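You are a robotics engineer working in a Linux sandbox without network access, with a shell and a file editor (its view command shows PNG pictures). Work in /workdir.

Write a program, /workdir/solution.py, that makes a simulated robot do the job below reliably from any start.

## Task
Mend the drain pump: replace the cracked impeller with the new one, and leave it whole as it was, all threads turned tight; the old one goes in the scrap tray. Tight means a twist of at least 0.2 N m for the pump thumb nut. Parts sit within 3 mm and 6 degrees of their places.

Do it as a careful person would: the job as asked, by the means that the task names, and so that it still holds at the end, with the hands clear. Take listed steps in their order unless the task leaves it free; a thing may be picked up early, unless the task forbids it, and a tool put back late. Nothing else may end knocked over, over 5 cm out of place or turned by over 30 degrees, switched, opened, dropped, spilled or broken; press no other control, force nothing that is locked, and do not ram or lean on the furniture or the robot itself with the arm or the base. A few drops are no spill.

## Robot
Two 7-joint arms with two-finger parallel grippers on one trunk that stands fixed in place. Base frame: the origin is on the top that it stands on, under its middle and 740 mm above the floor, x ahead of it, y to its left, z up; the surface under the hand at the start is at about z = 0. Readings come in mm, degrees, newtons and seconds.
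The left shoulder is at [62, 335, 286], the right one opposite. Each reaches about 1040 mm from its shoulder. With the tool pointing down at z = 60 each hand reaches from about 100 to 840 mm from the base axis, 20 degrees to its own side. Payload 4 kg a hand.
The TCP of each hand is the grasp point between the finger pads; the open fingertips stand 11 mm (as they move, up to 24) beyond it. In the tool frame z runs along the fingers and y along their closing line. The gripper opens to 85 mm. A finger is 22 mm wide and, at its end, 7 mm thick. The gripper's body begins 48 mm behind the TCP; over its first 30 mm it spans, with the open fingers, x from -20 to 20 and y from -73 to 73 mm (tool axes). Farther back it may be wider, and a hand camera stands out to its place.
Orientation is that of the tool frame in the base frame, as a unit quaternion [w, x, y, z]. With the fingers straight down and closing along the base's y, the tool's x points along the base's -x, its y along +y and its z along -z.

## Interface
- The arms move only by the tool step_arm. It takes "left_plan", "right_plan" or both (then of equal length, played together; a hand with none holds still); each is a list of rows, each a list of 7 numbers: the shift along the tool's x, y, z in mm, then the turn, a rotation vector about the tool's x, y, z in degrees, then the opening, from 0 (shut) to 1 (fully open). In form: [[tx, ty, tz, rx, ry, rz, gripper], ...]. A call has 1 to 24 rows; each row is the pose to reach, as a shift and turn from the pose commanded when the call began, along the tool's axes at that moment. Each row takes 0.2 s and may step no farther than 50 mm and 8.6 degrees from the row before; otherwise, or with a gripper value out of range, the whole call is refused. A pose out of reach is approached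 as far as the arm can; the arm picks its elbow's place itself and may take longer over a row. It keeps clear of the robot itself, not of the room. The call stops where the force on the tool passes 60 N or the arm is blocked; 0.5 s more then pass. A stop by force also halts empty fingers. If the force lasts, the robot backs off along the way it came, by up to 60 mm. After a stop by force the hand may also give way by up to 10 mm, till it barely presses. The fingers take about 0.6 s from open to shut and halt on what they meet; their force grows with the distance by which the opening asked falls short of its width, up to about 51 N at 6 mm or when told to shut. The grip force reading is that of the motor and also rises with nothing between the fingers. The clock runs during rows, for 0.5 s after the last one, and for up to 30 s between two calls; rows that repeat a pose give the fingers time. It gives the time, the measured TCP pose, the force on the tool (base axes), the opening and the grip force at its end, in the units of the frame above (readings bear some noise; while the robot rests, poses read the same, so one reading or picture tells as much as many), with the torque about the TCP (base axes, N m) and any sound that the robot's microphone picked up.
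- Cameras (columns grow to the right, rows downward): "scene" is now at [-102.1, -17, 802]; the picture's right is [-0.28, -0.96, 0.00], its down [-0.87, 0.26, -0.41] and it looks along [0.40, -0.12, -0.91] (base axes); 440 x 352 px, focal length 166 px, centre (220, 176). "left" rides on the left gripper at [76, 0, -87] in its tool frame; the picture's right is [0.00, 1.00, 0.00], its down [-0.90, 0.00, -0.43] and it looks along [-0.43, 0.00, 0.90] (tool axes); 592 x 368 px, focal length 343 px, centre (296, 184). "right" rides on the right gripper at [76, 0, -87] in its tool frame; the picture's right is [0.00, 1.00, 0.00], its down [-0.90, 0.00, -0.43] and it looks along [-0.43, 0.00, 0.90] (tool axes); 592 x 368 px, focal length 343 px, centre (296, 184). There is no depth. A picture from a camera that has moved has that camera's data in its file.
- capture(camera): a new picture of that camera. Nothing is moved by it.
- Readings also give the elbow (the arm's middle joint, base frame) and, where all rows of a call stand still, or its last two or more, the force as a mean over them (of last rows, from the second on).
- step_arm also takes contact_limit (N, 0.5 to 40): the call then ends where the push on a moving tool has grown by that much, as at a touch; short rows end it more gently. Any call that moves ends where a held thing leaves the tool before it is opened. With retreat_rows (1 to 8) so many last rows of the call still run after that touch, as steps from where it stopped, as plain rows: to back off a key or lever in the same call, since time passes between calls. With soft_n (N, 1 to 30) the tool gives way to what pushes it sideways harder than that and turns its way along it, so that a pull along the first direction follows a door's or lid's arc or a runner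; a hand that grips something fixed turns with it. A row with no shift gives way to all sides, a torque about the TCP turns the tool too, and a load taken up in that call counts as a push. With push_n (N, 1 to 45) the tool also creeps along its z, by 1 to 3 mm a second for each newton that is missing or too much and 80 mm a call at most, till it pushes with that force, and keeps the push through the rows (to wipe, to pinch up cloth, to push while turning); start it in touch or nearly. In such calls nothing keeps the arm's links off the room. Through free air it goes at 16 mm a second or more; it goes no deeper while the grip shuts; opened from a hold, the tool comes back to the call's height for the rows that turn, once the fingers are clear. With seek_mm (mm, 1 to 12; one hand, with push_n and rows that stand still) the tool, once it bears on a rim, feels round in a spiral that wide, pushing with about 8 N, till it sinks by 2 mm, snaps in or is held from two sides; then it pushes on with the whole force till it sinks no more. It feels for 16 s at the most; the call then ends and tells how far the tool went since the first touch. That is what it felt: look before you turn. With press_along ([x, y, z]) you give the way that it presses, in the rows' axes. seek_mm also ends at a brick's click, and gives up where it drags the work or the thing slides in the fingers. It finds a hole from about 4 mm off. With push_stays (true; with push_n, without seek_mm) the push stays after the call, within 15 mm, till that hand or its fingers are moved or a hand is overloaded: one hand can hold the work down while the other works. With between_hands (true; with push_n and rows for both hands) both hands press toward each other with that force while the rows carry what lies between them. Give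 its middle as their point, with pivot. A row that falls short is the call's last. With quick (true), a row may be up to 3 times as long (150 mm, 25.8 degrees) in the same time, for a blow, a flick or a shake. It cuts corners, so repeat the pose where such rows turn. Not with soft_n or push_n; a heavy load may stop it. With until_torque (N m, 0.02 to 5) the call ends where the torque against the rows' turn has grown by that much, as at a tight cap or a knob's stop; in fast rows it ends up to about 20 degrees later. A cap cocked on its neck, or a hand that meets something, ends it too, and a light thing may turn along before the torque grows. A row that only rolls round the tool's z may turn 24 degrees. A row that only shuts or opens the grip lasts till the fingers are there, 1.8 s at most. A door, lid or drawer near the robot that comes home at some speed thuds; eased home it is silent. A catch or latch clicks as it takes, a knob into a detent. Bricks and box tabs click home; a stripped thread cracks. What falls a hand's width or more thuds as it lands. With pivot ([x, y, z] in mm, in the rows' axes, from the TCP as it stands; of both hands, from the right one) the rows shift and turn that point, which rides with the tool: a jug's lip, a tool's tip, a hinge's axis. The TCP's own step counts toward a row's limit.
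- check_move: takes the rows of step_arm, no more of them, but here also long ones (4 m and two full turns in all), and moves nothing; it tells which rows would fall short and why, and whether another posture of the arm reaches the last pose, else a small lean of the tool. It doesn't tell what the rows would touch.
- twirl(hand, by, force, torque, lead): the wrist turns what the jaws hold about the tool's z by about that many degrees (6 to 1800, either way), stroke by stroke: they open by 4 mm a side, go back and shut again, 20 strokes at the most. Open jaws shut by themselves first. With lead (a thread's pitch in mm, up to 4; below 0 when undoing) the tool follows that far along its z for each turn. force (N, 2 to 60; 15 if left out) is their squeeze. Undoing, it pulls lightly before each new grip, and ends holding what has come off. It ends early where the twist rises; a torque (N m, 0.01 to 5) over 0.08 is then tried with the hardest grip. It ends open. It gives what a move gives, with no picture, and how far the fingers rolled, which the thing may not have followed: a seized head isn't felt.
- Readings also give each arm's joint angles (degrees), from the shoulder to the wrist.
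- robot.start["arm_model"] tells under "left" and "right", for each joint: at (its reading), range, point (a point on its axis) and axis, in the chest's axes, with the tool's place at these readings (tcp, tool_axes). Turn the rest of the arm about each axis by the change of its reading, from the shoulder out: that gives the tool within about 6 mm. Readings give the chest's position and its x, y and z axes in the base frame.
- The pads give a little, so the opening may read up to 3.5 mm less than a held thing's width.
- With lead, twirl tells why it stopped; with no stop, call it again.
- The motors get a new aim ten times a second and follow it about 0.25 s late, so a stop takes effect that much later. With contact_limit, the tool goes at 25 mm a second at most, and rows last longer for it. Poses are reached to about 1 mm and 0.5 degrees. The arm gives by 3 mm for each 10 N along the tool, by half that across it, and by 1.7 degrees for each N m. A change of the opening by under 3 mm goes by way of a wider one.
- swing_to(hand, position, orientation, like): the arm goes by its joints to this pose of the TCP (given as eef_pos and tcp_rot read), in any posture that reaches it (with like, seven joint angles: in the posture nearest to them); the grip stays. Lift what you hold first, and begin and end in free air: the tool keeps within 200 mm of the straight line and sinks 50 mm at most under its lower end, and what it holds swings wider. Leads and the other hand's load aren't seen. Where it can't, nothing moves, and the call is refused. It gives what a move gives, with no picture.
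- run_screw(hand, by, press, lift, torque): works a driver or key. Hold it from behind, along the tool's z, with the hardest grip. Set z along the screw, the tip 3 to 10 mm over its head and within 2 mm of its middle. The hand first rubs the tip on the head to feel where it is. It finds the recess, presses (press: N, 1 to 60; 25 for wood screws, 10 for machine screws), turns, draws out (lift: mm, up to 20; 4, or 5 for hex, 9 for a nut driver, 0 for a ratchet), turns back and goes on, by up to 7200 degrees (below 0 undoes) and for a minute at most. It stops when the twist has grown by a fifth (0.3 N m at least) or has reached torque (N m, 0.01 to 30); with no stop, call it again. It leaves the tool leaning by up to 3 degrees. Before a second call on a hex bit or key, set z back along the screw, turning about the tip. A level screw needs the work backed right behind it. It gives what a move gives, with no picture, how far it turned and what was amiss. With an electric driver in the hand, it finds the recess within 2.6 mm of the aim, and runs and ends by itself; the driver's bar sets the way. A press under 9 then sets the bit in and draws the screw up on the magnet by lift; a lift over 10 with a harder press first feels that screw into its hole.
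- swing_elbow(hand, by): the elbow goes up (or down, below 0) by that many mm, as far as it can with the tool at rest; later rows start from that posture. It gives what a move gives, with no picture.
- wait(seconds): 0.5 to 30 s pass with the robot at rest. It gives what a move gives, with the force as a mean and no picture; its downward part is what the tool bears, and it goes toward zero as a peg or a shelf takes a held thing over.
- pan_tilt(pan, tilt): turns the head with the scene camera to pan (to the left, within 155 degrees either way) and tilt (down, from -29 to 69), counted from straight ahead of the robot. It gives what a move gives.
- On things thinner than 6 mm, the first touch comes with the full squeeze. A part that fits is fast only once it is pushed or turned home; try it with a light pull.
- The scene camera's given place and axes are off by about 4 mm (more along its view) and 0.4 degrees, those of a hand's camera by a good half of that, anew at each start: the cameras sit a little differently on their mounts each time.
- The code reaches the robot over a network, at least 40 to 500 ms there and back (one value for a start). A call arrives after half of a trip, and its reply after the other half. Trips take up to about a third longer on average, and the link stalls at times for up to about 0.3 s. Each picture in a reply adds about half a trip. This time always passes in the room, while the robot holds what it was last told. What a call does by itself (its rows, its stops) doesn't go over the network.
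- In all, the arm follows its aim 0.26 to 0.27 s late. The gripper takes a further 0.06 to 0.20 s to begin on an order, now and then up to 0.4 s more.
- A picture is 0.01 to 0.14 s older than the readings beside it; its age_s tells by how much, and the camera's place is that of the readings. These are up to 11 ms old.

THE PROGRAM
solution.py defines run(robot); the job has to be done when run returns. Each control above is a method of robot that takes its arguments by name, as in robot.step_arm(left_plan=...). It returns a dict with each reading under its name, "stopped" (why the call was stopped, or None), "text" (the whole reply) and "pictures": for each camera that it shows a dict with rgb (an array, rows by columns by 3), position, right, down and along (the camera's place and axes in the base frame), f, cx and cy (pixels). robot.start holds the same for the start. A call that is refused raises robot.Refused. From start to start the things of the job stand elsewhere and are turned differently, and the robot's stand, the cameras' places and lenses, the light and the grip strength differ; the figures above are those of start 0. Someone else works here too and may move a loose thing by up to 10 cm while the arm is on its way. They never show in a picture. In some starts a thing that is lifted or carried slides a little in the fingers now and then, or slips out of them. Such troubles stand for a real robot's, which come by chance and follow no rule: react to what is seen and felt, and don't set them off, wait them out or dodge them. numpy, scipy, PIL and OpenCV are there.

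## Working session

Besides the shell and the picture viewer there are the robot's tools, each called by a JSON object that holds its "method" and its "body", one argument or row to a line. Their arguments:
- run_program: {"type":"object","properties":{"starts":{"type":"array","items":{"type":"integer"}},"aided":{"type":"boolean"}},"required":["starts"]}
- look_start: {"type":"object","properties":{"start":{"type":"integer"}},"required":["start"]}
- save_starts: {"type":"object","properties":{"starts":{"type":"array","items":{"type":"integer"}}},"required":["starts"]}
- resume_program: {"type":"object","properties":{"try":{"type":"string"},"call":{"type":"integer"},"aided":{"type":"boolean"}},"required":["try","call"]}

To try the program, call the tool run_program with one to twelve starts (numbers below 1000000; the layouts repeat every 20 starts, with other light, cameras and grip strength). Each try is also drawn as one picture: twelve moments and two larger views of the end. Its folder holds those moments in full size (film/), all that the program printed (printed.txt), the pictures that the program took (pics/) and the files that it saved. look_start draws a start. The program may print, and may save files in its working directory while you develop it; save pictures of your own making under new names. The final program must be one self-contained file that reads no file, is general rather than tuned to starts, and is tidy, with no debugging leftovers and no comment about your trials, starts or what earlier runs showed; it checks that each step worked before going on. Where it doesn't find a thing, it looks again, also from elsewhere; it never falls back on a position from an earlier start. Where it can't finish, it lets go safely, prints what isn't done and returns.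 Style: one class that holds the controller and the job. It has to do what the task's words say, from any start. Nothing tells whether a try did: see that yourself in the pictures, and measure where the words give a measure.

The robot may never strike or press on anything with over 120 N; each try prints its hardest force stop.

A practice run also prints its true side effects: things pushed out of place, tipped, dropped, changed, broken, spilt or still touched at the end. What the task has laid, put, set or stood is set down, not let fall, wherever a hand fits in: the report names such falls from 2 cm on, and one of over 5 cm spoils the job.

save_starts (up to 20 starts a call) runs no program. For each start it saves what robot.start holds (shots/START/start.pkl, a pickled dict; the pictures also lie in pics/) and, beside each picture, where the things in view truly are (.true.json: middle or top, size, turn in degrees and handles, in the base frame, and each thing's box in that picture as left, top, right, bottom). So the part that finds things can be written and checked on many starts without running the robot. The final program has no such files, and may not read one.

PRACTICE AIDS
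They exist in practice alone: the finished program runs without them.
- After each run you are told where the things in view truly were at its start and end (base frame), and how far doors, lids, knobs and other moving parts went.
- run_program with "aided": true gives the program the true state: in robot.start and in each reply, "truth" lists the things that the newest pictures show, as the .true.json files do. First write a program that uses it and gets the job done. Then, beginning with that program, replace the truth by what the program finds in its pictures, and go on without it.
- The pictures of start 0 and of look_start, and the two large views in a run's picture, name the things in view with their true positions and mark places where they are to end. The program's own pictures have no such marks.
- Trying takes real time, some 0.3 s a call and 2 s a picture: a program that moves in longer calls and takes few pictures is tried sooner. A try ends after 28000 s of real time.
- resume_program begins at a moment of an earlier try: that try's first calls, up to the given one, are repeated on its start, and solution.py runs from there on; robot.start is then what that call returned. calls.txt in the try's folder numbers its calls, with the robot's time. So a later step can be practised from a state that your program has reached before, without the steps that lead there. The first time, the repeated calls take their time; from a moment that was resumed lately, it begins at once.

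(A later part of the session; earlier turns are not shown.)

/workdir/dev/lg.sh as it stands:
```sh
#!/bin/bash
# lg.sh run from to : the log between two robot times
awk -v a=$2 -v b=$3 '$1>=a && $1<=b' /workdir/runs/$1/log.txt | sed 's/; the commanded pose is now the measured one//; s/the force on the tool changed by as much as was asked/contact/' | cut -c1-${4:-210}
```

```bash
cd /workdir && sed -n 1,350p src/job.py
```

```text
# colour, radius, level: the patch that it makes in a picture and the height of that patch
# period: the turn after which it looks the same; room: the radius that it and the hand round it need
# grip, yaws: where the TCP holds it; width: the gap of the fingers on it; margin: how much wider they open
# pinches: levels and widths at which the fingertips can take it across its axis, however it lies
# steady: the lean from which it rights itself; halfway: leans at which it lies still between two turns
# seat: its place on the pump; entry: how far it slides down to that place
A_NUT = {"shape": NUT, "colour": "yellow", "radius": 13, "level": 20, "period": 30, "room": 40, "top": 24,
         "grip": 32.5, "yaws": range(0, 360, 30), "width": 25.6, "margin": 14, "entry": 6,
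         "pinches": [(19.4, 25.6), (1, 15.4)], "steady": 0, "halfway": [90]}
AN_IMPELLER = {"shape": IMPELLER, "radius": 20, "level": 10, "period": 90, "room": 45, "top": 18,
               "grip": 29.5, "yaws": range(45, 360, 90), "width": 24.7, "margin": 11, "entry": 15.4,
               "pinches": [(1.5, 39.5)], "steady": 67, "seat": frame((0, 0, 60))}
THINGS = {
    "pump": {"shape": MOTOR, "colour": "grey", "radius": 52, "level": 45, "period": 360, "room": 110},
    "scrap tray": {"shape": TRAY, "colour": "red", "radius": 68, "level": 8, "period": 90, "room": 90},
    "cover": {"shape": COVER, "colour": "grey", "radius": 32, "level": 22, "period": 360, "room": 70, "top": 49,
              "grip": 54, "yaws": (90, 270), "width": 26.5, "margin": 17, "entry": 26,
              "pinches": [(43, 26.5), (16, 55.2)], "steady": 45, "seat": frame((0, 0, 58))},
    "cracked impeller": dict(AN_IMPELLER, colour="brown"),
    "new impeller": dict(AN_IMPELLER, colour="white"),
    "first nut": dict(A_NUT, seat=frame((STUDS[0], 0, 72))),
    "second nut": dict(A_NUT, seat=frame((STUDS[1], 0, 72))),
}
NUTS = ("first nut", "second nut")
NUT_WIDTH = A_NUT["width"]
PITCH = 1.0
THREAD = 6.0
MOST_TURNING = 4320
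TURNING_HEIGHT = 111.0
TRAY_FLOOR = 4.0
CLEAR_HEIGHT = 130.0
LEAFLET_LEAN = np.array([0.4, 0, 0])
TIGHT, PROOF = 0.36, 0.28

# Shares of a shape's edges that a picture has to show
CERTAIN, SURE, LIKELY, FAINT = 0.62, 0.52, 0.36, 0.22


def landing(name):
    """Where on the pump a part comes to rest when it is put on: for a nut, that is on top of its thread."""
    return raised(THINGS[name]["seat"], THREAD if name in NUTS else 0)


def stands(pose):
    """Whether a part at a pose stands upright on the table or in a tray."""
    return lean_of(pose) < 15 and pose[2, 3] < 2 * TRAY_FLOOR


# The robot

SIDES = {"left": 1, "right": -1}
UPPER_ARM, FOREARM, HAND = 421.0, 314.0, 310.0
NEAREST, FARTHEST = 285.0, 715.0
FULL_GAP, EMPTY_GAP = 85.0, 9.0
PILLAR_RADIUS, PILLAR_HEIGHT = 62.0, 500.0
ACROSS, ALONG = 0, 2
MOUNT_PLAY = (2.5, 2.5, 3, 0.3, 0.3, 0.3)


def fingertip(gap):
    return float(np.interp(gap, (25, 38, 47, 64, 85), (24, 22.8, 21.4, 18, 11)))


def fingers(gap):
    """The fingers and their links in the tool frame."""
    tip = fingertip(gap)
    finger = [block((-11.5, gap / 2, tip - 40), (11.5, gap / 2 + 8, tip + 0.5)),
              block((-20, gap / 2 + 2, -60), (20, gap / 2 + 32, tip - 36))]
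    return finger + placed(finger, frame(yaw=180))


def lattice(blocks):
    return np.concatenate([apply(b["at"], list(itertools.product(*np.linspace(b["low"], b["high"], 4).T)))
                           for b in blocks])


def hand_points(gap):
    """Points all over the hand, its camera and its wrist, in the tool frame."""
    return np.concatenate([lattice(fingers(gap)), BULK])


BULK = lattice([block((-20, -60, -80), (20, 60, -48)), block((40, -45, -125), (100, 45, -72)),
                block((-45, -45, -HAND), (45, 45, -100))])


class PumpRepair:
    """The controller and the job. One hand works at a time, while the other waits high up."""

    def __init__(self, robot):
        self.robot = robot
        self.readings = dict(robot.start)
        chest = frame(robot.start["chest position"], turn=np.transpose(robot.start["chest axes"]))
        self.shoulder = {hand: apply(chest, robot.start["arm_model"][hand]["point"][1]) for hand in SIDES}
        self.pillars = np.array([(0, 0), *(shoulder[:2] for shoulder in self.shoulder.values())])
        self.to_pillar = np.linalg.norm(GRID[:, :, None] - self.pillars, axis=3).min(2)
        self.opening = dict.fromkeys(SIDES, FULL_GAP)
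        self.hand = "left"
        self.parked = set()
        self.mounts = {}
        self.free = self.to_edge = self.to_wall = self.bench = None
        self.loose, self.fallen, self.misses = {}, set(), []
        self.fitted = {name: THINGS[name]["seat"] for name in ("cracked impeller", "cover", *NUTS)}
        self.held = self.hold = None

    # Moving

    @property
    def tool(self):
        w, x, y, z = self.readings[self.hand + "_tcp_rot"]
        return frame(self.readings[self.hand + "_eef_pos"], turn=Rotation.from_quat([x, y, z, w]).as_matrix())

    @property
    def gap(self):
        return self.readings[self.hand + "_finger_gap"]

    def call(self, control, **arguments):
        """Gives one order to the robot and tells why it stopped, if it did."""
        reply = control(**arguments)
        self.readings.update(reply)
        if self.held and self.gap < EMPTY_GAP:
            name = self.held
            self.lose(name)
            raise RuntimeError(f"the {name} slipped out of the fingers")
        return reply["stopped"]

    def play(self, rows, **guard):
        plan = [[*map(float, row), self.opening[self.hand] / FULL_GAP] for row in rows]
        return self.call(self.robot.step_arm, **{self.hand + "_plan": plan}, **guard)

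    def grip(self, opening):
        self.opening[self.hand] = min(opening, FULL_GAP)
        self.play([np.zeros(6)])

    def wrist(self, hand, pose):
        return apply(pose, (0, 0, -HAND)) - self.shoulder[hand]

    def bearing(self, hand, pose):
        x, y, _ = self.wrist(hand, pose)
        return math.degrees(math.atan2(y, x))

    def roll(self, hand, pose):
        """The last joint's turn from the middle of its range, where the camera faces the shoulder."""
        return wrap(yaw_of(pose) - self.bearing(hand, pose) - 180)

    def facing(self, position, roll=0.0, tilt=0.0):
        """The working hand's pose at a position with the given roll."""
        return tool_down(position, self.bearing(self.hand, tool_down(position, 0)) + 180 + roll, tilt)

    def brushes(self, pose):
        """Whether the hand at a pose comes too near one of the robot's pillars: its trunk and the arms' feet."""
        points = apply(pose, BULK)
        return (np.linalg.norm(points[points[:, 2] < PILLAR_HEIGHT, None, :2] - self.pillars, axis=2)
                < PILLAR_RADIUS).any()

    def viewing(self, position, roll, tilt=0.0):
        """A pose for a look, as near to the given roll as the pillars allow."""
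        rolls = sorted(range(-120, 121, 10), key=lambda other: abs(other - roll))
        return min((self.facing(position, other, tilt) for other in rolls), key=self.brushes)

    def in_the_open(self, pose, room=230):
        """The pose, shifted to the nearest place with room between it and the pillars, and off the walls."""
        cramped = (self.to_wall < 140) | ~self.bench | (self.to_pillar < room)
        cramped |= distances(frame(self.shoulder[self.hand])) < 290
        return frame((*(cheapest(distances(pose) + 1e4 * cramped) - pose)[:2, 3], 0)) @ pose

    def posture(self, hand, pose):
        """How far the upper arm and the forearm lean from upright, with the elbow on top."""
        wrist = self.wrist(hand, pose)
        span = np.linalg.norm(wrist)
        upper, fore = (math.acos(min((a ** 2 + span ** 2 - b ** 2) / (2 * a * span), 1))
                       for a, b in ((UPPER_ARM, FOREARM), (FOREARM, UPPER_ARM)))
        return np.degrees(math.acos(wrist[2] / span) + np.array([-upper, fore]))

    def strain(self, hand, pose):
        """How awkward a pose is for an arm: infinite out of reach, at a pillar, and where the wrist would flip."""
        spans = [np.linalg.norm(self.wrist(hand, raised(pose, by))) for by in (0, 30)]
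        roll, lean = abs(self.roll(hand, pose)), 180 - lean_of(pose)
        if min(spans) < NEAREST or max(spans) > FARTHEST or roll > min(150, spans[0] - 230) or lean > 72:
            return math.inf
        if self.brushes(pose):
            return math.inf
        for stage in (pose, raised(pose, max(0, CLEAR_HEIGHT + 30 - pose[2, 3]))):
            bend = (frame(yaw=self.bearing(hand, stage)) @ pitched(self.posture(hand, stage)[1])).T @ stage
            last_joint = abs(math.degrees(math.atan2(bend[2, 1], bend[2, 0])))
            if bend[0, 2] < 0.15 or lean_of(bend) > 112 or last_joint > 155:
                return math.inf
        return (roll / 120) ** 2 + ((spans[0] - 520) / 200) ** 4 + lean / 4 + (lean / 45) ** 4

    def within_reach(self, pose):
        """The pose, shifted toward or away from the shoulder as far as the working arm needs it."""
        x, y, z = self.wrist(self.hand, pose)
        level = math.hypot(x, y)
        limits = (math.sqrt(max(span ** 2 - z ** 2, 150 ** 2)) for span in (NEAREST, FARTHEST))
        return frame(np.array([x, y, 0]) * (np.clip(level, *limits) / level - 1)) @ pose

    def path(self, goal, step):
        """The poses on the straight way to a goal, turning the way that the last joint allows."""
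        hand, start = self.hand, self.tool
        swing = self.roll(hand, goal) - self.roll(hand, start)
        swing += wrap(self.bearing(hand, goal) - self.bearing(hand, start))
        tilt = untwist(np.linalg.inv(frame(yaw=swing) @ start) @ goal) * [0, 0, 0, 1, 1, 1]
        shift = goal[:3, 3] - start[:3, 3]
        count = math.ceil(max(np.linalg.norm(shift) / step, (abs(swing) + np.linalg.norm(tilt)) / 7.5, 1))
        return [frame(start[:3, 3] + share * shift, share * swing) @ frame(turn=start[:3, :3]) @ twist(share * tilt)
                for share in np.arange(1, count + 1) / count]

    def move(self, goal, step=40.0, **guard):
        """Goes straight to a pose; tells if a guard stopped it."""
        path = self.path(goal, step)
        for first in range(0, len(path), 22):
            leg, here = path[first:first + 22], np.linalg.inv(self.tool)
            stopped = self.play([untwist(here @ pose) for pose in leg], **guard)
            if stopped and guard:
                return True
            if stopped or math.dist(self.tool[:3, 3], leg[-1][:3, 3]) > 8:
                raise RuntimeError(f"the {self.hand} hand did not get where it was sent ({stopped or 'out of reach'})")
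        return False

    def settle(self, goal):
        """Takes out what is left of the error of a move."""
        for _ in range(3):
            error = untwist(np.linalg.inv(goal) @ self.tool)
            if math.hypot(*error[:2]) < 0.35 and abs(error[2]) < 0.8 and np.linalg.norm(error[3:]) < 0.7:
                return
            self.move(goal)

    def lower(self, goal, step=1.5, force=5.0):
        """Feels its way down to a pose and tells how far above it the tool came to rest."""
        self.move(goal, step, contact_limit=force)
        return self.tool[2, 3] - goal[2, 3]

    def clear_height(self):
        """The height of the TCP at which the fingers and what they hold pass over everything."""
        return CLEAR_HEIGHT + max(24, self.hold[2, 3] if self.held else 0)

    def rise(self):
        """Goes straight up out of what is round the fingers, and on to the clear height."""
        rest = self.clear_height() - self.tool[2, 3]
        if rest > 2:
            top = raised(self.tool, rest)
            if rest > 30 and apart(top, self.within_reach(top)) > 1:
                self.move(raised(self.tool, 30), 15)
            self.move(self.within_reach(top), 25)

    def cross(self, goal):
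        """Moves at the clear height; where the hand would sweep a pillar, it turns out in the open."""
        if any(map(self.brushes, self.path(goal, 20))):
            self.move(self.within_reach(self.in_the_open(self.tool)))
            self.move(self.within_reach(self.in_the_open(goal)))
        self.move(goal)

    def travel(self, goal):
        """Goes to a pose in free air by way of the clear height, and comes down to it with care."""
        over = self.within_reach(raised(goal, max(0, self.clear_height() - goal[2, 3])))
        goal = self.within_reach(goal)
        if self.hand in self.parked:
            self.swing(self.within_reach(raised(eased(over), max(0, 260 - over[2, 3]))))
            self.parked.discard(self.hand)
        step = untwist(np.linalg.inv(self.tool) @ goal)
        if apart(self.tool, goal) > 12 or np.linalg.norm(step[3:]) > 15 or self.tool[2, 3] > over[2, 3] + 30:
            self.rise()
            if min(lean_of(self.tool), lean_of(over)) <= 148:
                self.cross(self.within_reach(eased(self.tool)))
                self.cross(self.within_reach(eased(over)))
            self.cross(over)
            self.lift_elbow()
        if goal[2, 3] < min(self.tool[2, 3], self.clear_height()) - 3:
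            if self.lower(goal, 5, 8) > 4:
                raise RuntimeError("something is in the way of the hand")
        elif math.dist(self.tool[:3, 3], goal[:3, 3]) > 3:
            self.move(goal)

    def lift_elbow(self):
        """Brings an elbow that has swung out to the side, toward the walls, back up."""
        x, y, _ = self.wrist(self.hand, self.tool)
        elbow = self.readings[self.hand + "_elbow"] - self.shoulder[self.hand]
        if abs(x * elbow[1] - y * elbow[0]) / math.hypot(x, y) > 150:
            self.call(self.robot.swing_elbow, hand=self.hand, by=150)

    def swing(self, goal):
        """Swings the working arm to a pose high over the table, with its elbow on top."""
        hand, (upper, fore) = self.hand, self.posture(self.hand, goal)
        like = np.array([-SIDES[hand] * self.bearing(hand, goal), upper, 0, fore - upper, 0, lean_of(goal) - fore,
                         -SIDES[hand] * self.roll(hand, goal)])
        turn = np.roll(Rotation.from_matrix(goal[:3, :3]).as_quat(), 1)
        if self.call(self.robot.swing_to, hand=hand, position=goal[:3, 3].tolist(), orientation=turn.tolist(),
                     like=like.tolist()):
            raise RuntimeError(f"the {hand} arm was stopped in its swing")

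    def park(self, hand):
        """Raises an arm out of the way of the other one and of the scene camera."""
        if hand not in self.parked:
            self.hand = hand
            self.rise()
            if self.tool[2, 3] < 370:
                self.move(self.within_reach(raised(self.tool, min(370 - self.tool[2, 3], 110))))
            self.swing(self.facing(self.shoulder[hand] + (265, -115 * SIDES[hand], 440), tilt=45))
            self.parked.add(hand)

    def use(self, hand):
        """Makes a hand the working one, with its camera ready to measure."""
        for other in SIDES.keys() - {hand}:
            self.park(other)
        self.hand = hand
        if hand not in self.mounts:
            self.calibrate()

    def best_hand(self, position):
        return min(SIDES, key=lambda hand: abs(np.linalg.norm(self.wrist(hand, tool_down(position, 0))) - 520))

    # Seeing

    def where(self, name):
        if name in self.fitted:
            return self.loose["pump"] @ self.fitted[name]
        return self.tool @ self.hold if name == self.held else self.loose[name]

    def solids(self, names):
        return [solid for name in names for solid in placed(THINGS[name]["shape"], self.where(name))]

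    def look(self):
        picture = self.robot.capture(camera=self.hand)["pictures"][self.hand]
        mount, bias = self.mounts.get(self.hand, (np.eye(4), 0.0))
        return make_view(picture, mount, placed(fingers(self.gap), self.tool), bias)

    def pump_shape(self):
        """The motor with what can be seen of the parts that are on it now."""
        shown = [name for name in self.fitted if "impeller" not in name or "cover" not in self.fitted]
        return MOTOR + [solid for name in shown for solid in placed(THINGS[name]["shape"], self.fitted[name])]

    def look_at(self, place, roll=0):
        """A view from high over a place, or as near to it as the walls allow."""
        if not self.held and self.gap < FULL_GAP - 5:
            self.rise()
            self.grip(FULL_GAP)
        self.travel(self.viewing((*self.in_the_open(place, 130)[:2, 3], 260), roll, 15))
        return self.look()

    def twins(self, name):
        """The poses of the other known things of the same shape."""
        return [self.where(other) for other in {*self.loose, *self.fitted} - {name}
                if THINGS[other]["shape"] is THINGS[name]["shape"]]

    def plausible(self, name, pose):
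        """Whether a thing could be at a pose: on the table, and not in it, in the motor or in its twin."""
        thing, points = THINGS[name], edge_points(placed(THINGS[name]["shape"], pose))
        middle, *others = (apply(p, (0, 0, thing["level"])) for p in (pose, *self.twins(name)))
        if "grip" in thing and inside(placed(MOTOR_BODY, self.loose["pump"]), points).any():
            return False
```

```bash
cd /workdir && sed -n 351,690p src/job.py
```

```text
        return (points[:, 2].min() > -3 and under(self.to_edge, middle[None]).all()
                and all(math.dist(middle, other) > thing["radius"] for other in others))

    def candidates(self, name, mask):
        """The merits and places of a mask's patches of a thing's size on the bench, but for that of its twin."""
        radius = THINGS[name]["radius"]
        for twin in self.twins(name):
            mask = mask * (distances(twin) > radius + CELL)
        return list(patches(mask, radius, self.bench))

    def spot(self, name, view):
        """Measures an upright thing where it was, or wherever its colour shows; tells if it was there."""
        thing, last = THINGS[name], self.loose.get(name)
        shape = self.pump_shape() if name == "pump" else thing["shape"]
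        view = dict(view, cover=view["cover"] + self.solids([self.held] if self.held else []))
        mask, floor = colour_maps(view, thing["level"])[thing["colour"]], colour_maps(view, TRAY_FLOOR)
        play = (5, 5, 0, 0, 0, 0 if shape is NUT else 5)
        mount_play = (0,) * 6 if self.hand in self.mounts else MOUNT_PLAY
        all_yaws = (0,) if shape is NUT else range(0, thing["period"], 3 if shape is TRAY else 6)

        def fits_round(middle, yaws, reach):
            middle = frame((*middle[:2, 3], floor_under(floor, middle, thing["radius"]) * ("grip" in thing)),
                           yaw_of(middle))
            pitch = 2.5 * math.dist(view["pose"][:3, 3], middle[:3, 3]) / view["f"]
            steps = np.arange(-reach, reach + pitch, pitch)
            shifts = np.array(list(itertools.product(steps, steps, [0])))
            for guess in scan(shape, view, [middle @ frame(yaw=yaw) for yaw in yaws], shifts, 2):
                met, pose, _ = refine(shape, guess, [view], play, mount_play=mount_play)
                coloured = mask[distances(pose) < thing["radius"]].mean()
                if self.plausible(name, pose):
                    yield met * min(0.5 + 1.5 * coloured, 1.5 if shape is TRAY else 1), pose

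        fits = [(0.0, last)]
        if last is not None:
            fits += fits_round(last, (-4, 0, 4) if thing["period"] == 360 else all_yaws, 7 if name == "pump" else 12)
        for _, middle in self.candidates(name, mask):
            met, pose = best(fits)
            if name == "pump" and (met > SURE or met > LIKELY and last is not None and apart(pose, last) < 3):
                break
            if met > SURE and apart(pose, middle) < 0.3 * thing["radius"]:
                break
            fits += fits_round(middle, all_yaws, 6 + 0.45 * thing["radius"])
        met, pose = best(fits)
        if met >= LIKELY:
            self.loose[name] = pose
        return met >= LIKELY

    def likely_places(self, name, views, place):
        """Places where a part may lie: where several views agree on its colour, and the given place itself."""
        thing, found = THINGS[name], []
        for level in range(10, 110, 15):
            votes = np.mean([colour_maps(view, level)[thing["colour"]] for view in views], 0)
            near = (distances(place) < 200) & (distances(self.loose["pump"]) < (80 if level > 55 else math.inf))
            found += self.candidates(name, votes ** 2 * near)
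        places = [patch for _, patch in sorted(found, key=lambda item: -item[0])]
        places = [patch for k, patch in enumerate(places) if all(apart(patch, other) > 25 for other in places[:k])]
        return places[:2] + [frame((*place[:2, 3], 0))]

    def examine(self, name, views, place):
        """Measures a part near a place from several views, however it lies; tells if it was there."""
        thing, shape = THINGS[name], THINGS[name]["shape"]
        places, from_middle = self.likely_places(name, views, place), frame((0, 0, -thing["top"] / 2))
        views = [dict(view, cover=view["cover"] + placed(self.pump_shape(), self.loose["pump"])) for view in views]
        steps, fits = 4.0 * np.arange(-(thing["radius"] // 6), thing["radius"] // 6 + 1), []
        play = (9, 9, 9, 9, 9, 0 if shape is NUT else 9)
        for leans, place in itertools.product(((0, 180), (90, 122, 135), (18, 36, 54, 70, 106, 150, 165)), places):
            rests = [resting(shape, pitched(lean) @ frame(yaw=spin) @ from_middle) for lean in leans
                     for spin in (range(0, thing["period"], 15) if lean % 180 and shape is not NUT else [0])]
            on_the_pump = apart(place, self.loose["pump"]) < 60 and (shape is not COVER or 0 in leans)
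            floors = (1, 58, 66, 74, 82, 90) if on_the_pump else (1,)
            for pose in tumble(shape, views, rests, place, np.array(list(itertools.product(steps, steps, floors)))):
                for reaches in ((8, 7, 6, 5, 4), (4, 3, 2, 2)):
                    met, pose, _ = refine(shape, pose, views, play, pose @ np.linalg.inv(from_middle), reaches=reaches)
                fits.append((met * self.plausible(name, pose), pose))
            if best(fits)[0] > (SURE if shape is COVER else CERTAIN):
                break
        met, pose = best(fits)
        if met >= LIKELY:
            if stands(pose):
                pose = frame((*apply(pose, (0, 0, thing["level"]))[:2], 0), yaw_of(pose))
            floor = floor_under(colour_maps(views[0], TRAY_FLOOR), pose @ np.linalg.inv(from_middle), thing["radius"])
            gap = lowest(placed(shape, pose)) - floor
            self.loose[name] = raised(pose, -gap) if gap < 6 else pose
        return met >= LIKELY

    def find(self, name):
        """Looks for a loose thing from three sides of its last place, and then wherever its colour shows."""
        thing = THINGS[name]

        def places():
            if name in self.loose:
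                yield self.loose[name]
            for y in (0, 280, -280):
                mask = colour_maps(self.look_at(frame((270, y, 0))), thing["level"])[thing["colour"]]
                yield from (place for _, place in self.candidates(name, mask)[:2])

        for place in places():
            views = (self.look_at(place, roll) for roll in (0, 80, -80))
            if self.examine(name, list(views), place) if "grip" in thing else any(self.spot(name, v) for v in views):
                return
        raise RuntimeError(f"the {name} is nowhere to be seen")

    def sight(self, name, view=None):
        """Brings what is known of a thing's place up to date; tells whether it was seen from where the hand is.

        A part that has been moved may also have been upset, so it gets a closer look.
        """
        name = "pump" if name in self.fitted else name
        before = self.loose[name]
        if self.spot(name, view or self.look()) and ("grip" not in THINGS[name] or apart(before, self.loose[name]) < 15):
            return True
        self.find(name)
        if not stands(self.loose[name]):
            self.fallen.add(name)
            raise RuntimeError(f"the {name} has fallen over")
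        return False

    def calibrate(self):
        """Finds the errors of the working hand's camera from views of the pump from all sides.

        The mount is the error that turns with the hand; the bias, against the tool's readings, does not.
        """
        self.find("pump")
        views, arms = [], []
        for roll, height, aside in ((-90, 215, 45), (-90, 160, -10), (0, 185, -35), (90, 160, 10), (90, 215, -45)):
            before = self.loose["pump"]
            self.travel(self.viewing(apply(self.facing(before[:3, 3] + (0, 0, height), roll), (0, aside, 0)), roll))
            view = self.look()
            if not self.spot("pump", view) or apart(before, self.loose["pump"]) > 12:
                raise RuntimeError("the pump is not where it was just seen")
            views.append(view)
            arms.extend(view["pose"][:3, 3] - self.tool[:3, 3])
        met, pose, mount = refine(self.pump_shape(), self.loose["pump"], views, (9, 9, 0, 0, 0, 9),
                                  mount_play=MOUNT_PLAY, reaches=(12, 10, 8, 6, 5, 4, 3, 2, 2))
        if met < LIKELY:
            raise RuntimeError("the views of the pump do not agree")
        slopes = np.vstack([np.hstack([view["pose"][:3, :3], np.eye(3, 2)]) for view in views])
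        bias = np.append(np.linalg.lstsq(slopes, arms, rcond=None)[0][3:], 0)
        self.loose["pump"], self.mounts[self.hand] = frame(-bias) @ pose, (mount, bias)

    def measure_fitted(self, name, view):
        """How a part sits on the pump, in the pump's frame, or None where it does not show there."""
        thing, expected = THINGS[name], self.where(name)
        view = dict(view, cover=view["cover"] + self.solids(["pump", *self.fitted.keys() - {name}]))
        yaws = range(-45, 45, 6) if thing["shape"] is IMPELLER else (0,)
        shifts = np.outer(np.arange(-8, 12.0), (0, 0, 1))
        fits = [refine(thing["shape"], guess, [view], (0.1, 0.1, 5, 0, 0, 5 if len(yaws) > 1 else 0))[:2]
                for guess in scan(thing["shape"], view, [expected @ frame(yaw=yaw) for yaw in yaws], shifts, 2)]
        met, pose = best(fits)
        return np.linalg.inv(self.loose["pump"]) @ pose if met >= FAINT else None

    def measure_hold(self, view, axis, reach):
        """Measures where the held part is along one axis of the tool; a single view does not tell two apart.

        A part that has slid along the fingers may also have swung between the pads; tells whether it has.
        """
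        if self.held in self.fallen:
            return False
        shape, pads = THINGS[self.held]["shape"], self.tool @ frame((0, 0, 13))
        shifts = np.outer(np.arange(-reach, reach + 0.1, 0.5), pads[:3, axis])

        def fit(swings, play):
            play = np.add(play, (0, 0.5, 0, 0, 0, 0 if shape is NUT else 2)) + 3 * np.eye(6)[axis]
            poses = [pads @ pitched(swing) @ np.linalg.inv(pads) @ self.where(self.held) for swing in swings]
            guesses = scan(shape, view, poses, shifts, 1)
            return best([refine(shape, guess, [view], play, pads)[:2] for guess in guesses])

        met, pose = fit((0,), 0)
        swung_met, swung_pose = fit(range(-28, 29, 4), (1, 0, 0, 0, 2, 0)) if axis == ALONG else (0, pose)
        swung = swung_met > max(FAINT, 1.15 * met + 0.04) and lean_of(np.linalg.inv(pose) @ swung_pose) > 3
        if swung or met >= FAINT:
            self.hold = np.linalg.inv(self.tool) @ (swung_pose if swung else pose)
        return swung

    def survey(self):
        """Clears the view, maps the bare table and finds the pump, the scrap tray and the new impeller."""
        for hand in sorted(SIDES, key=lambda h: -SIDES[h] * self.readings[h + "_eef_pos"][1]):
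            self.park(hand)
        self.call(self.robot.pan_tilt, pan=0, tilt=66)
        view = make_view(self.robot.capture(camera="scene")["pictures"]["scene"])
        self.free, self.to_edge, self.to_wall = map_table(view)
        self.bench = (self.to_edge > 25) & (GRID[..., 0] > 70)
        for name in ("pump", "scrap tray", "new impeller"):
            mask = colour_maps(view, THINGS[name]["level"])[THINGS[name]["colour"]]
            for pose in self.loose.values():
                mask &= distances(pose) > 75
            for _, pose in self.candidates(name, mask)[:1]:
                self.loose[name] = pose
        self.use(self.best_hand(self.loose["pump"][:3, 3]) if "pump" in self.loose else "right")
        for name in ("scrap tray", "new impeller"):
            if name not in self.loose:
                self.find(name)

    # Handling

    def lose(self, name):
        """Notes that a part has fallen, somewhere near its last place."""
        self.loose[name] = frame((*self.where(name)[:2, 3], 0))
        self.fallen.add(name)
        self.fitted.pop(name, None)
        self.held = self.hold = None

    def grips(self, name, goals):
        """Ways to hold an upright part: the tool's pose in the part's frame, the gap, a cost and the goals.

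        Slanted fingers do not fit between an impeller's blades; they take it by the tips, only to set it aside.
        """
        thing = THINGS[name]
        for yaw, tilt in itertools.product(thing["yaws"], range(-30, 31, 10)):
            level, width, cost = thing["grip"] - 19 + 11 * abs(math.sin(math.radians(tilt))), thing["width"], 0
            if thing["shape"] is IMPELLER and abs(tilt) > 10:
                level, width, cost, yaw = 11, 39.5, math.inf if goals else 10, yaw + 45
            yield tool_down((0, 0, level), yaw, tilt) @ frame((0, 0, -19)), width, cost, goals

    def pinches(self, name, pose, places, leans):
        """The same for a fallen part, which the tool turns to one of the leans by tilting as it carries it."""
        thing = THINGS[name]
        for yaw in math.degrees(math.atan2(pose[2, 1], pose[2, 0])) + np.arange(0, 360, 45):
            along, aslant, up = (pose @ frame(yaw=yaw))[2, :3]
            if abs(aslant) > 0.25:
                continue
            rests = {lean: resting(thing["shape"], pitched(lean) @ frame(yaw=-yaw))
                     for lean in {*leans, *np.negative(leans)}}
            for (rank, (level, width)), tilt, depth in itertools.product(
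                    enumerate(thing["pinches"]), (-45, -35, -20, 0, 20, 35, 45, 60, 70), (14, 18, 21)):
                tilt += math.degrees(math.atan2(along, up))
                grip = tool_down((0, 0, level), yaw, tilt) @ frame((0, 0, -depth))
                if not inside(thing["shape"], apply(grip, hand_points(width + 3))).any():
                    for lean, rest in rests.items():
                        if -48 < wrap(tilt + lean) < 72:
                            yield grip, width, 4 * rank + depth / 2 + abs(lean) / 3, [place @ rest for place in places]

    def clasps(self, name, pose, places):
        """The same for taking a fallen part round the middle of any of its pieces, only to lay it elsewhere."""
        shape = placed(THINGS[name]["shape"], pose)
        points, rest = edge_points(shape), resting(THINGS[name]["shape"], frame(turn=pose[:3, :3]))
        middles = [edge_points([solid]).mean(0) for solid in shape if "profile" in solid]
        for middle, yaw, tilt in itertools.product(middles, range(0, 360, 30), (-25, 0, 25)):
            tool = tool_down(middle, yaw, tilt) @ frame((0, 0, -16))
            x, y, z = apply(np.linalg.inv(tool), points).T
            between = np.append(y[(abs(x) < 12) & (z < 24)], 0)
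            tool, width = tool @ frame((0, (between.min() + between.max()) / 2, 0)), np.ptp(between)
            if 14 < width < 60 and not inside(shape, apply(tool, hand_points(width + 3))).any():
                yield np.linalg.inv(pose) @ tool, width, 30 + width / 2, [place @ rest for place in places]

    def clashes(self, pose, name, width):
        """Whether the hand at a pose, open round a part, would meet the table, a wall or another thing."""
        points = apply(pose, hand_points(width + THINGS[name]["margin"]))
        others = self.solids({*self.loose, *self.fitted} - {name}) + placed(TRAY_RIM, self.loose["scrap tray"])
        in_the_room = under(self.to_wall, points) * under(self.to_edge, points - LEAFLET_LEAN * points[:, [2]]) > 0
        return points[:, 2].min() < 1 or not in_the_room.all() or inside(others, points, 0.5).any()

    def plans(self, name, start, ways):
        """The ways to move a part that work, easiest first: the hand, its pose on the part, the gap and the goal."""
        options = []
        for (grip, width, cost, goals), hand in itertools.product(ways, SIDES):
            cost += self.strain(hand, start @ grip) + (hand != self.hand) * 1.5
            if cost < math.inf and not self.clashes(start @ grip, name, width):
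                cost += 25 * sum(np.abs(untwist(np.linalg.inv(miss) @ start @ grip)).max() < 20 for miss in self.misses)
                options += [(cost + self.strain(hand, goal @ grip), hand, grip, width, goal) for goal in goals or [start]]
        for cost, hand, grip, width, goal in sorted(options, key=lambda option: option[0]):
            if cost < math.inf and not self.clashes(goal @ grip, name, width):
                yield hand, start @ grip, width, goal

    def plan(self, name, goals):
        return next(self.plans(name, self.where(name), self.grips(name, goals)), None)

    def righting(self, name):
        """A move that rights a fallen part, or else one after which the next can, or else one to an open place."""
        thing, start, places, tried = THINGS[name], self.loose[name], self.free_places(name, SIDES, 16), set()

        def last_move(pose):
            leans = np.linspace(0, thing["steady"], 3)
            return next(self.plans(name, pose, self.pinches(name, pose, places, leans)), None)

        move = last_move(start)
        if move:
            return move
        ways = [*self.pinches(name, start, places, thing.get("halfway", [])), *self.clasps(name, start, places)]
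        for move in self.plans(name, start, ways):
            axis = tuple(np.round(move[-1][:3, 2:] / (0.2, 5)).flat)
            if axis not in tried and last_move(move[-1]):
                return move
            tried.add(axis)
            if len(tried) > 60:
                break
        elsewhere = [place for place in places if apart(place, start) > 50]
        return next(self.plans(name, start, self.clasps(name, start, elsewhere)), None)

    def come_over(self, name, choose):
        """Brings a hand just over a part, looking on the way; choose gives the hand, its pose and its gap."""
        thing = THINGS[name]
        lift = 70
        for _ in range(6):
            hand, aim, width = choose()
            self.use(hand)
            self.travel(raised(aim, lift))
            if abs(self.gap - width - thing["margin"]) > 2:
                self.grip(width + thing["margin"])
            view = self.look()
            seen = self.sight(name, view)
            if seen and name in self.fitted and thing["shape"] is IMPELLER and not self.sits_right(name, view):
                raise RuntimeError(f"the {name} is not seen on its shaft")
            hand, fresh, _ = choose()
            change = untwist(np.linalg.inv(aim) @ fresh)
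            if seen and lift < 70 and hand == self.hand and np.abs(change).max() < 6:
                self.settle(self.within_reach(raised(fresh, lift - 4)))
                return fresh, width
            lift = thing["top"] + 24 - thing["grip"] + 12 if seen else 70
        raise RuntimeError(f"the {name} does not keep still")

    def grasp(self, name, aim, width):
        """Lowers the open fingers round a part and closes them; a loose part that they miss may be upset."""
        if self.lower(aim, 3) < 6:
            self.grip(0)
            if abs(self.gap - width) <= (7 if name in self.fallen else 2.5):
                return
        if name in self.loose:
            self.fallen.add(name)
            self.misses.append(aim)
        raise RuntimeError(f"the fingers did not get hold of the {name}")

    def take_up(self, name, aim):
        """Notes how the closed fingers hold a part, and lifts it; an impeller's blades centre it on the aim."""
        centred = THINGS[name]["shape"] is IMPELLER and name not in self.fallen and self.gap < 30
        self.held, self.hold = name, np.linalg.inv(aim if centred else self.tool) @ self.where(name)
        self.fitted.pop(name, None)
        self.loose.pop(name, None)
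        self.measure_hold(self.look(), ALONG if centred else ACROSS, 3)
        self.move(raised(self.tool, 30), 6)

    def pick(self, name, goals):
        def choose():
            choice = self.plan(name, goals)
            if not choice:
                self.sight(name, self.look_at(self.where(name)))
                raise RuntimeError(f"no hand can take the {name} where it is")
            return choice[:3]

        aim, width = self.come_over(name, choose)
```

```bash
cd /workdir && sed -n 691,1020p src/job.py
```

```text
        self.grasp(name, aim, width)
        self.take_up(name, aim)

    def put(self, base, goals, entry):
        """Sets the held part down at one of the goals, given in the frame of a base thing or of the table."""
        name, play = self.held, 3 if base == "pump" else 6

        def aim():
            poses = [(self.loose[base] if base else np.eye(4)) @ goal @ np.linalg.inv(self.hold) for goal in goals]
            pose = min(poses, key=lambda p: self.strain(self.hand, p) + 100 * self.clashes(p, name, self.gap))
            if self.strain(self.hand, pose) == math.inf:
                raise RuntimeError(f"the hand cannot reach the place for the {name}")
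            return pose

        def line_up(lift):
            for _ in range(4):
                before = aim()
                self.travel(raised(before, lift))
                view = self.look()
                if self.measure_hold(view, ALONG, 14) and base == "pump":
                    raise RuntimeError(f"the {name} has swung round in the fingers")
                if (not base or self.sight(base, view)) and apart(before, aim()) < (15 if lift > entry + 20 else 3):
                    return aim()
            raise RuntimeError(f"the {name} does not line up with its place")

        if base:
            line_up(max(entry + 45, self.clear_height() - aim()[2, 3]))
        for ahead, aside in ((0, 0), (0, 0), (0.9, 0), (-0.9, 0), (0, 0.8), (0, -0.8)) if base == "pump" else ((0, 0),):
            goal = line_up(entry + 8) @ frame((ahead, aside, 0))
            self.settle(raised(goal, entry + 4))
            short = self.lower(raised(goal, -2 * play)) - 2 * play
            if short < play:
                break
            self.move(raised(self.tool, entry + 8 - short), 4)
        else:
            raise RuntimeError(f"the {name} does not go down into its place")
        pose = raised(self.where(name), -short)
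        self.held = self.hold = None
        if base == "pump":
            self.fitted[name] = min(goals, key=lambda g: np.abs(self.loose["pump"] @ g - pose).sum())
        else:
            self.loose[name] = frame(pose[:3, 3], yaw_of(pose))
        self.grip(self.gap + THINGS[name]["margin"])
        self.move(self.within_reach(raised(self.tool, 35)), 8)

    def free_places(self, name, hands, count=1):
        """Poses for a part at the best bare spots of the table that the given hands reach."""
        room, places = THINGS[name]["room"], []
        cost = distances(self.loose["pump"]) + 10 * np.maximum(room + 10 - self.free, 0) + 1e4 * ~self.bench
        cost += 10 * np.maximum(150 + room - self.to_pillar, 0)
        for other, pose in self.loose.items():
            if other != name:
                cost += 20 * np.maximum(room + THINGS[other]["room"] - distances(pose), 0)
        for hand in hands:
            cost += 10 * np.maximum(abs(distances(frame(self.shoulder[hand])) - 510) - 150, 0)
        too_dear = cost.min() + 600
        while len(places) < count and cost.min() < too_dear:
            places.append(cheapest(cost))
            cost[distances(places[-1]) < 55] = math.inf
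        return [place @ frame(yaw=yaw) for place in places for yaw in range(0, 360, 30)]

    def set_down(self, goals):
        """Sets the held part on the table; a spot that turns out to be taken is struck from the map."""
        try:
            self.put(None, goals, 0)
        except RuntimeError:
            self.free = np.minimum(self.free, np.maximum(distances(goals[0]) - 30, 0))
            raise

    def set_aside(self, hands=()):
        """Stands the held part on the table or, if it is only pinched, lays it there as it is."""
        name, rest = self.held, np.eye(4)
        if name in self.fallen:
            rest = resting(THINGS[name]["shape"], frame(turn=self.where(name)[:3, :3]))
        self.set_down([place @ rest for place in self.free_places(name, {self.hand, *hands})])

    def back_in_its_seat(self, name):
        """Whether a part has fallen straight down into its place on the pump; if so, it counts as fitted."""
        pose, seat = np.linalg.inv(self.loose["pump"]) @ self.loose[name], landing(name)
        yaw = 0 if THINGS[name]["period"] == 360 else yaw_of(pose)
        if np.abs(untwist(np.linalg.inv(seat @ frame(yaw=yaw)) @ pose)).max() < 5:
            self.fitted[name] = seat @ frame(yaw=yaw)
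            del self.loose[name]
        return name in self.fitted

    def stand_up(self, name):
        """Stands a fallen part on the table again; from upside down that may take more than one turn."""
        for _ in range(5):
            self.find(name)
            if self.back_in_its_seat(name):
                return self.fallen.remove(name)
            if stands(self.loose[name]) and apart(self.loose[name], self.loose["scrap tray"]) > 90:
                return self.fallen.remove(name)
            choice = self.righting(name)
            if not choice:
                raise RuntimeError(f"no hand can take the {name} as it lies")
            hand, aim, width, goal = choice
            self.use(hand)
            self.travel(raised(aim, 50))
            self.grip(width + THINGS[name]["margin"])
            self.settle(raised(aim, 40))
            self.grasp(name, aim, width)
            self.take_up(name, aim)
            self.set_down([goal])
        raise RuntimeError(f"the {name} does not stay upright")

    def carry(self, name, base, goals, entry):
        """Takes a part to a base thing, by way of the table where no hand reaches both places well."""
        def placed_goals():
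            return [self.loose[base] @ goal for goal in goals]

        if not self.plan(name, placed_goals()):
            self.pick(name, [])
            self.set_aside(SIDES)
        self.pick(name, placed_goals())
        self.put(base, goals, entry)

    def sits_right(self, name, view):
        """Whether a view shows a part on the pump at the height that it should have; notes how it is turned."""
        pose = self.measure_fitted(name, view)
        if pose is None or not -3.5 < pose[2, 3] - self.fitted[name][2, 3] < 2:
            return False
        self.fitted[name] = frame(self.fitted[name][:3, 3], yaw_of(pose))
        return True

    def is_in_place(self, name):
        """Checks by eye that a part is on the pump as it should be, from where the hand is or else from two sides."""
        view = self.look()
        if self.sight("pump", view) and self.sits_right(name, view):
            return True
        for roll in (70, -70):
            self.travel(self.viewing((*self.where(name)[:2, 3], self.clear_height()), roll))
            view = self.look()
            if self.sight("pump", view) and self.sits_right(name, view):
                return True
        return False

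    def fit(self, name):
        """Puts a part on the pump and checks that it sits there."""
        thing = THINGS[name]
        if name not in self.fitted:
            goals = [landing(name) @ frame(yaw=yaw) for yaw in range(0, 360, thing["period"])]
            self.carry(name, "pump", goals, thing["entry"])
            if not self.is_in_place(name):
                self.lose(name)
                raise RuntimeError(f"the {name} is not in its place on the pump")

    # Turning the nuts

    def on_nut(self, name, roll):
        return self.facing((*self.where(name)[:2, 3], TURNING_HEIGHT), roll)

    def stroke(self, name):
        """The first and last roll of the longest stroke, up to a half turn, that the hand has room for on a nut."""
        for half, middle in itertools.product((90, 75, 60, 45), (0, -15, 15, -30, 30, -45, 45, -60, 60)):
            rolls = range(middle - half, middle + half + 1, 15)
            if all(abs(roll) <= 120 and self.strain(self.hand, self.on_nut(name, roll)) < math.inf for roll in rolls):
                return rolls[0], rolls[-1]
        raise RuntimeError(f"the hand has no room to turn the {name}")

    def come_to_nut(self, name, end):
        """Lowers the open fingers round a nut, rolled to the given end of the stroke."""
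        hand = self.best_hand(self.loose["pump"][:3, 3])
        self.use(hand)
        aim, _ = self.come_over(name, lambda: (hand, self.on_nut(name, end(self.stroke(name))), NUT_WIDTH))
        self.grip(NUT_WIDTH + 6)
        if self.lower(aim, 3) > 3:
            raise RuntimeError(f"the fingers met something on their way down round the {name}")
        self.settle(aim)

    def close_on(self, name, opening=0):
        self.grip(opening)
        if abs(self.gap - NUT_WIDTH) > 2.5:
            raise RuntimeError(f"the fingers closed to {self.gap} mm instead of holding the {name}")

    def turn(self, by, per_row, **guard):
        """Rolls the hand as a nut goes on its thread, clockwise from above; tells if it was stopped."""
        shares = np.linspace(0, 1, math.ceil(abs(by) / per_row) + 1)[1:]
        return self.play(np.outer(shares, (0, 0, PITCH * by / 360, 0, 0, by)), **guard)

    def new_grip(self, name, roll, look):
        """Opens the fingers round a nut, rolls back and centres on it again."""
        if self.opening[self.hand] < NUT_WIDTH:
            self.grip(NUT_WIDTH + 6)
        back = self.roll(self.hand, self.tool) - roll
        if abs(back) > 2 and self.turn(back, 24):
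            raise RuntimeError("the hand was stopped as it rolled back")
        if look:
            before = self.where(name)
            if not self.spot("pump", self.look()) or apart(before, self.where(name)) > 5:
                raise RuntimeError("the pump has shifted under the hand")
        self.settle(self.on_nut(name, roll))

    def advance(self, name, by):
        """Keeps count of how high a nut is on its thread."""
        seat = THINGS[name]["seat"]
        self.fitted[name] = raised(seat, np.clip(self.fitted[name][2, 3] - seat[2, 3] - PITCH * by / 360, 0, THREAD))

    def ease(self, name, roll):
        """Frees a stiff nut: presses the pump down to loosen it or, at the top of its thread, turns it in a little."""
        if self.fitted[name][2, 3] < landing(name)[2, 3] - 0.5:
            self.new_grip(name, roll, False)
            self.close_on(name)
            self.turn(-36, 4, push_n=10)
        else:
            self.new_grip(name, roll + 60, False)
            self.close_on(name, NUT_WIDTH - 3.5)
            self.turn(60, 15, until_torque=0.1)

    def lifts_off(self, name):
        """Lifts a nut a little and weighs it; one that drags the pump up with it is put back."""
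        self.close_on(name)
        before = self.tool
        self.move(raised(before, 3.5), 1)
        self.call(self.robot.wait, seconds=0.5)
        free = self.readings[self.hand + "_contact_force"][2] > -2.7
        self.move(raised(before, THREAD + 2) if free else before, 1.5)
        if free:
            self.fitted[name] = raised(self.fitted[name], self.tool[2, 3] - before[2, 3])
        return free

    def unscrew(self, name):
        """Turns a nut off its stud and ends with it in the fingers."""
        self.come_to_nut(name, min)
        (first, last), stiff = self.stroke(name), True
        for count in range(MOST_TURNING // (last - first)):
            if stiff:
                self.ease(name, first)
            self.new_grip(name, first, stiff or count % 3 == 0)
            self.close_on(name, NUT_WIDTH - 3.5)
            at_the_top = self.fitted[name][2, 3] >= landing(name)[2, 3]
            stiff = self.turn(first - last, 15, until_torque=0.1)
            self.advance(name, first - self.roll(self.hand, self.tool))
            if at_the_top and not stiff and self.lifts_off(name):
                return self.take_up(name, self.tool)
        raise RuntimeError(f"the {name} does not come off its thread")

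    def tighten(self, name, torque):
        """Turns a nut on slowly, pressing the pump to the table; tells whether the twist reached the torque."""
        self.new_grip(name, sum(self.stroke(name)) / 2 + 35, True)
        self.close_on(name)
        self.play(np.zeros((3, 6)), push_n=12)
        return bool(self.turn(60, 2.5, push_n=12, until_torque=torque))

    def screw_on(self, name):
        """Runs a nut down its thread and turns it tight."""
        self.come_to_nut(name, max)
        last, first = self.stroke(name)
        for count in range(MOST_TURNING // (first - last)):
            self.new_grip(name, first, count % 3 == 0 < count)
            self.close_on(name, NUT_WIDTH - 3.5)
            met = self.turn(first - last, 15, until_torque=0.1)
            self.advance(name, first - self.roll(self.hand, self.tool))
            if met:
                self.tighten(name, TIGHT)
            if met and self.tighten(name, PROOF):
                self.advance(name, 360 * THREAD / PITCH)
                self.grip(NUT_WIDTH + 6)
                self.move(raised(self.tool, 35), 8)
                if self.is_in_place(name):
                    return
                raise RuntimeError(f"the {name} is stiff but not seen down on the cover")
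        raise RuntimeError(f"the {name} does not get tight")

    # The job

    def take_off(self, name):
        """Takes a nut or the cover off the pump and stands it on the table."""
        if name in self.fitted:
            if name in NUTS:
                self.unscrew(name)
            else:
                self.pick(name, [])
            self.set_aside()

    def scrap(self, name):
        """Lays a part in the middle of the scrap tray and checks that it is there."""
        goals = [frame((0, 0, TRAY_FLOOR), yaw) for yaw in range(0, 360, 30)]
        if name in self.fitted or apart(self.loose[name], self.loose["scrap tray"]) > 40:
            self.carry(name, "scrap tray", goals, 12)
        self.sight(name)
        if apart(self.loose[name], self.loose["scrap tray"]) > 40:
            raise RuntimeError(f"the {name} is not in the scrap tray")

    def fasten(self, name):
        self.fit(name)
        self.screw_on(name)

    def free_the_hand(self):
        """Sets down what the hand carries, or opens it a little, and takes it up clear of the work."""
        if self.held:
            self.set_aside()
        elif self.hand not in self.parked:
            self.grip(max(self.gap + 6, 32))
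            self.rise()
            if self.bench is not None:
                self.move(self.within_reach(self.in_the_open(self.tool)))

    def attempt(self, step, *arguments):
        """Tries a step a few times, each time with a free hand; tells whether it worked."""
        for count in range(8):
            try:
                if count:
                    self.free_the_hand()
                    for name in sorted(self.fallen):
                        self.stand_up(name)
                step(*arguments)
                return True
            except (RuntimeError, ValueError, LookupError, self.robot.Refused) as trouble:
                print(f"Trouble: {trouble}")
        return False

    def run(self):
        steps = [("find the pump, the scrap tray and the new impeller", self.survey),
                 *((f"take the {name} off", self.take_off, name) for name in (*NUTS, "cover")),
                 ("lay the cracked impeller in the scrap tray", self.scrap, "cracked impeller"),
                 *((f"fit the {name}", self.fit, name) for name in ("new impeller", "cover")),
                 *((f"screw the {name} on tight", self.fasten, name) for name in NUTS)]
        while steps and self.attempt(*steps[0][1:]):
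            steps.pop(0)
        if steps:
            self.attempt(self.free_the_hand)
        self.attempt(self.park, self.hand)
        print("Not done: " + "; ".join(step[0] for step in steps) if steps else "The pump is mended.")


def run(robot):
    PumpRepair(robot).run()
```

```bash
cd /workdir && cp src/job.py old/job_033.py && cp src/vision.py old/vision_033.py && awk 'length>120{print FILENAME": "FNR": "length}' src/job.py src/vision.py; cat dev/ed.py; cat dev/debug.py | head -70; cat dev/m_all.py; cat dev/lg.sh; python -m pyflakes --version
```

```text
src/job.py: 460: 121
src/job.py: 610: 122
class F:
    def __init__(s,p): s.p='/workdir/'+p; s.t=open(s.p).read()
    def sub(s,a,b,n=1):
        assert s.t.count(a)==n,(s.t.count(a),a)
        s.t=s.t.replace(a,b)
    def cut(s,start,end,new):
        assert s.t.count(start)==1,(s.t.count(start),start)
        a=s.t.index(start); b=s.t.index(end,a+1); s.t=s.t[:a]+new+s.t[b:]
    def save(s): open(s.p,'w').write(s.t)


# ---- development logging
import time as _time, traceback as _tb, pickle as _pk
np.set_printoptions(precision=2, suppress=True, linewidth=220)
_S = dict(job=None, truth={}, n=0, depth=0, fits=[], pic=None)
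_NAMES = {'pump': 'drain pump motor', 'cover': 'pump cover', 'first nut': 'pump thumb nut', 'second nut': 'pump thumb nut'}
_LOG = open('log.txt', 'w')
def _log(*a):
    j = _S['job']; print('%6.1f' % j.readings['t'], '  ' * _S['depth'], *a, flush=True, file=_LOG)
def _note(rep):
    t = rep.get('truth') if isinstance(rep, dict) else None
    if t:
        new = {}
        for x in (t['things'] if isinstance(t, dict) else t): new.setdefault(x['name'], []).append(x)
        _S['truth'].update(new)
def _true(name, pose=None):
    l = _S['truth'].get(_NAMES.get(name, name))
    if not l: return ''
    t = l[0] if pose is None else min(l, key=lambda t: math.dist(t['centre'][:2], pose[:2, 3]))
    return 'TRUE %s z%s yaw %s tilt %s' % (t['centre'][:2], t['foot_top_z'][0], t['yaw'], t['tilt'])
def _ps(p): return '(%.1f %.1f %.1f y%.1f l%.1f)' % (*p[:3, 3], yaw_of(p), min(lean_of(p), 180 - lean_of(p)))
class _Robot:
    def __init__(s, r): s.r = r; s.start = r.start; s.Refused = r.Refused; s.calls = 0
    def __getattr__(s, k):
        f = getattr(s.r, k)
        def g(**kw):
            rep = f(**kw); _note(rep); s.calls += 1
            if k == 'capture': _S['n'] += 1
            else:
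                j = _S['job']; h = j.hand
                x = [l for l in rep['text'].split('\n') if l.strip() and not l.startswith(('left_', 'right_', 'chest', 'head', 't:', 'truth', 'hardest', 'stops so')) and 'joints allow' not in l]
                if k != 'step_arm' or x or _VERBOSE or rep[h + '_joint angles'][5] < 3:
                    _log('#%d' % s.calls, k, {a: b for a, b in kw.items() if 'plan' not in a and a not in ('position', 'orientation', 'like')}, rep[h + '_eef_pos'], 'F', rep[h + '_contact_force'], 'T', rep[h + '_ft_torque'][2], 'gap', rep[h + '_finger_gap'], 'q', [round(a) for a in rep[h + '_joint angles']], 'elb', [round(a) for a in rep[h + '_elbow']], str(x)[:150] if x else '')
            return rep
        return g
_refine = refine
def refine(shape, pose, views, *a, **k):
    r = _refine(shape, pose, views, *a, **k); _S['fits'].append((r, shape, views[-1])); return r
def _overlay(tag):
    if not _S['fits']: return 'no fit'
    (met, pose, mount), shape, view = max(_S['fits'], key=lambda f: f[0][0])
    view = dict(view, pose=view['pose'] @ mount)
    im = cv2.resize((255 * (np.clip(view['rgb'][:, :, ::-1], 0, 255) / 255) ** 0.8).astype(np.uint8), None, fx=2, fy=2)
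    for q in pixels(view, visible_edges(placed(shape, pose), view)[0]): cv2.circle(im, tuple(int(v) for v in np.round(q * 2 + 0.5)), 1, (0, 0, 255), -1)
    cv2.putText(im, '%d %s %.2f' % (_S['n'], tag, met), (8, 30), 0, 1, (0, 255, 0), 2)
    cv2.imwrite('fit_%03d_%s.jpg' % (_S['n'], tag.replace(' ', '_')), im)
    out = 'met %.2f of %d %s' % (met, len(_S['fits']), np.array(sorted((f[0][0] for f in _S['fits']), reverse=True)[1:5]))
    _S['fits'].clear(); return out
def _wrap(name, after=None, enter=False):
    f = getattr(PumpRepair, name, None)
    if f is None: return
    def g(self, *a, **k):
        if enter:
            _log('>', name, *[x for x in a if isinstance(x, (str, int, float))], self.hand, '#%d' % self.robot.calls); _S['depth'] += 1
        else: _S['fits'].clear()
        t0 = _time.process_time()
        try: r = f(self, *a, **k)
        except (RuntimeError, self.robot.Refused): raise
        finally:
            if enter: _S['depth'] -= 1
        if after: after(self, a, r, _time.process_time() - t0)
        return r
    setattr(PumpRepair, name, g)
_wrap('spot', lambda s, a, r, dt: _log('pic', _S['n'], 'spot', a[0], r, _overlay('spot ' + a[0]), _ps(s.loose[a[0]]) if a[0] in s.loose else None, _true(a[0], s.loose.get(a[0])), '%.1fs' % dt))
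_wrap('measure_hold', lambda s, a, r, dt: _log('pic', _S['n'], 'hold', a[1], s.held, 'SWUNG' if r else '', _overlay('hold ' + s.held), s.hold[:3, 3], _ps(s.where(s.held)), _true(s.held, s.where(s.held)), '%.1fs' % dt))
_wrap('measure_fitted', lambda s, a, r, dt: _log('pic', _S['n'], 'fitted', a[0], _overlay('fitted ' + a[0]), None if r is None else _ps(r), _true(a[0], s.where(a[0]))))
_wrap('calibrate', lambda s, a, r, dt: _log('mount', untwist(s.mounts[s.hand][0]), 'bias', s.mounts[s.hand][1], 'met %.2f' % _S['fits'][-1][0][0], _ps(s.loose['pump']), _true('pump')), True)
_wrap('lower', lambda s, a, r, dt: _log('lower short %.1f' % r, _ps(s.tool)) if abs(r) > 1 else None)
def _rel(s, name):
_VERBOSE = False
def _main(j): j.run()
#!/bin/bash
# lg.sh run from to : the log between two robot times
awk -v a=$2 -v b=$3 '$1>=a && $1<=b' /workdir/runs/$1/log.txt | sed 's/; the commanded pose is now the measured one//; s/the force on the tool changed by as much as was asked/contact/' | cut -c1-${4:-210}
python3.13: No module named pyflakes
```

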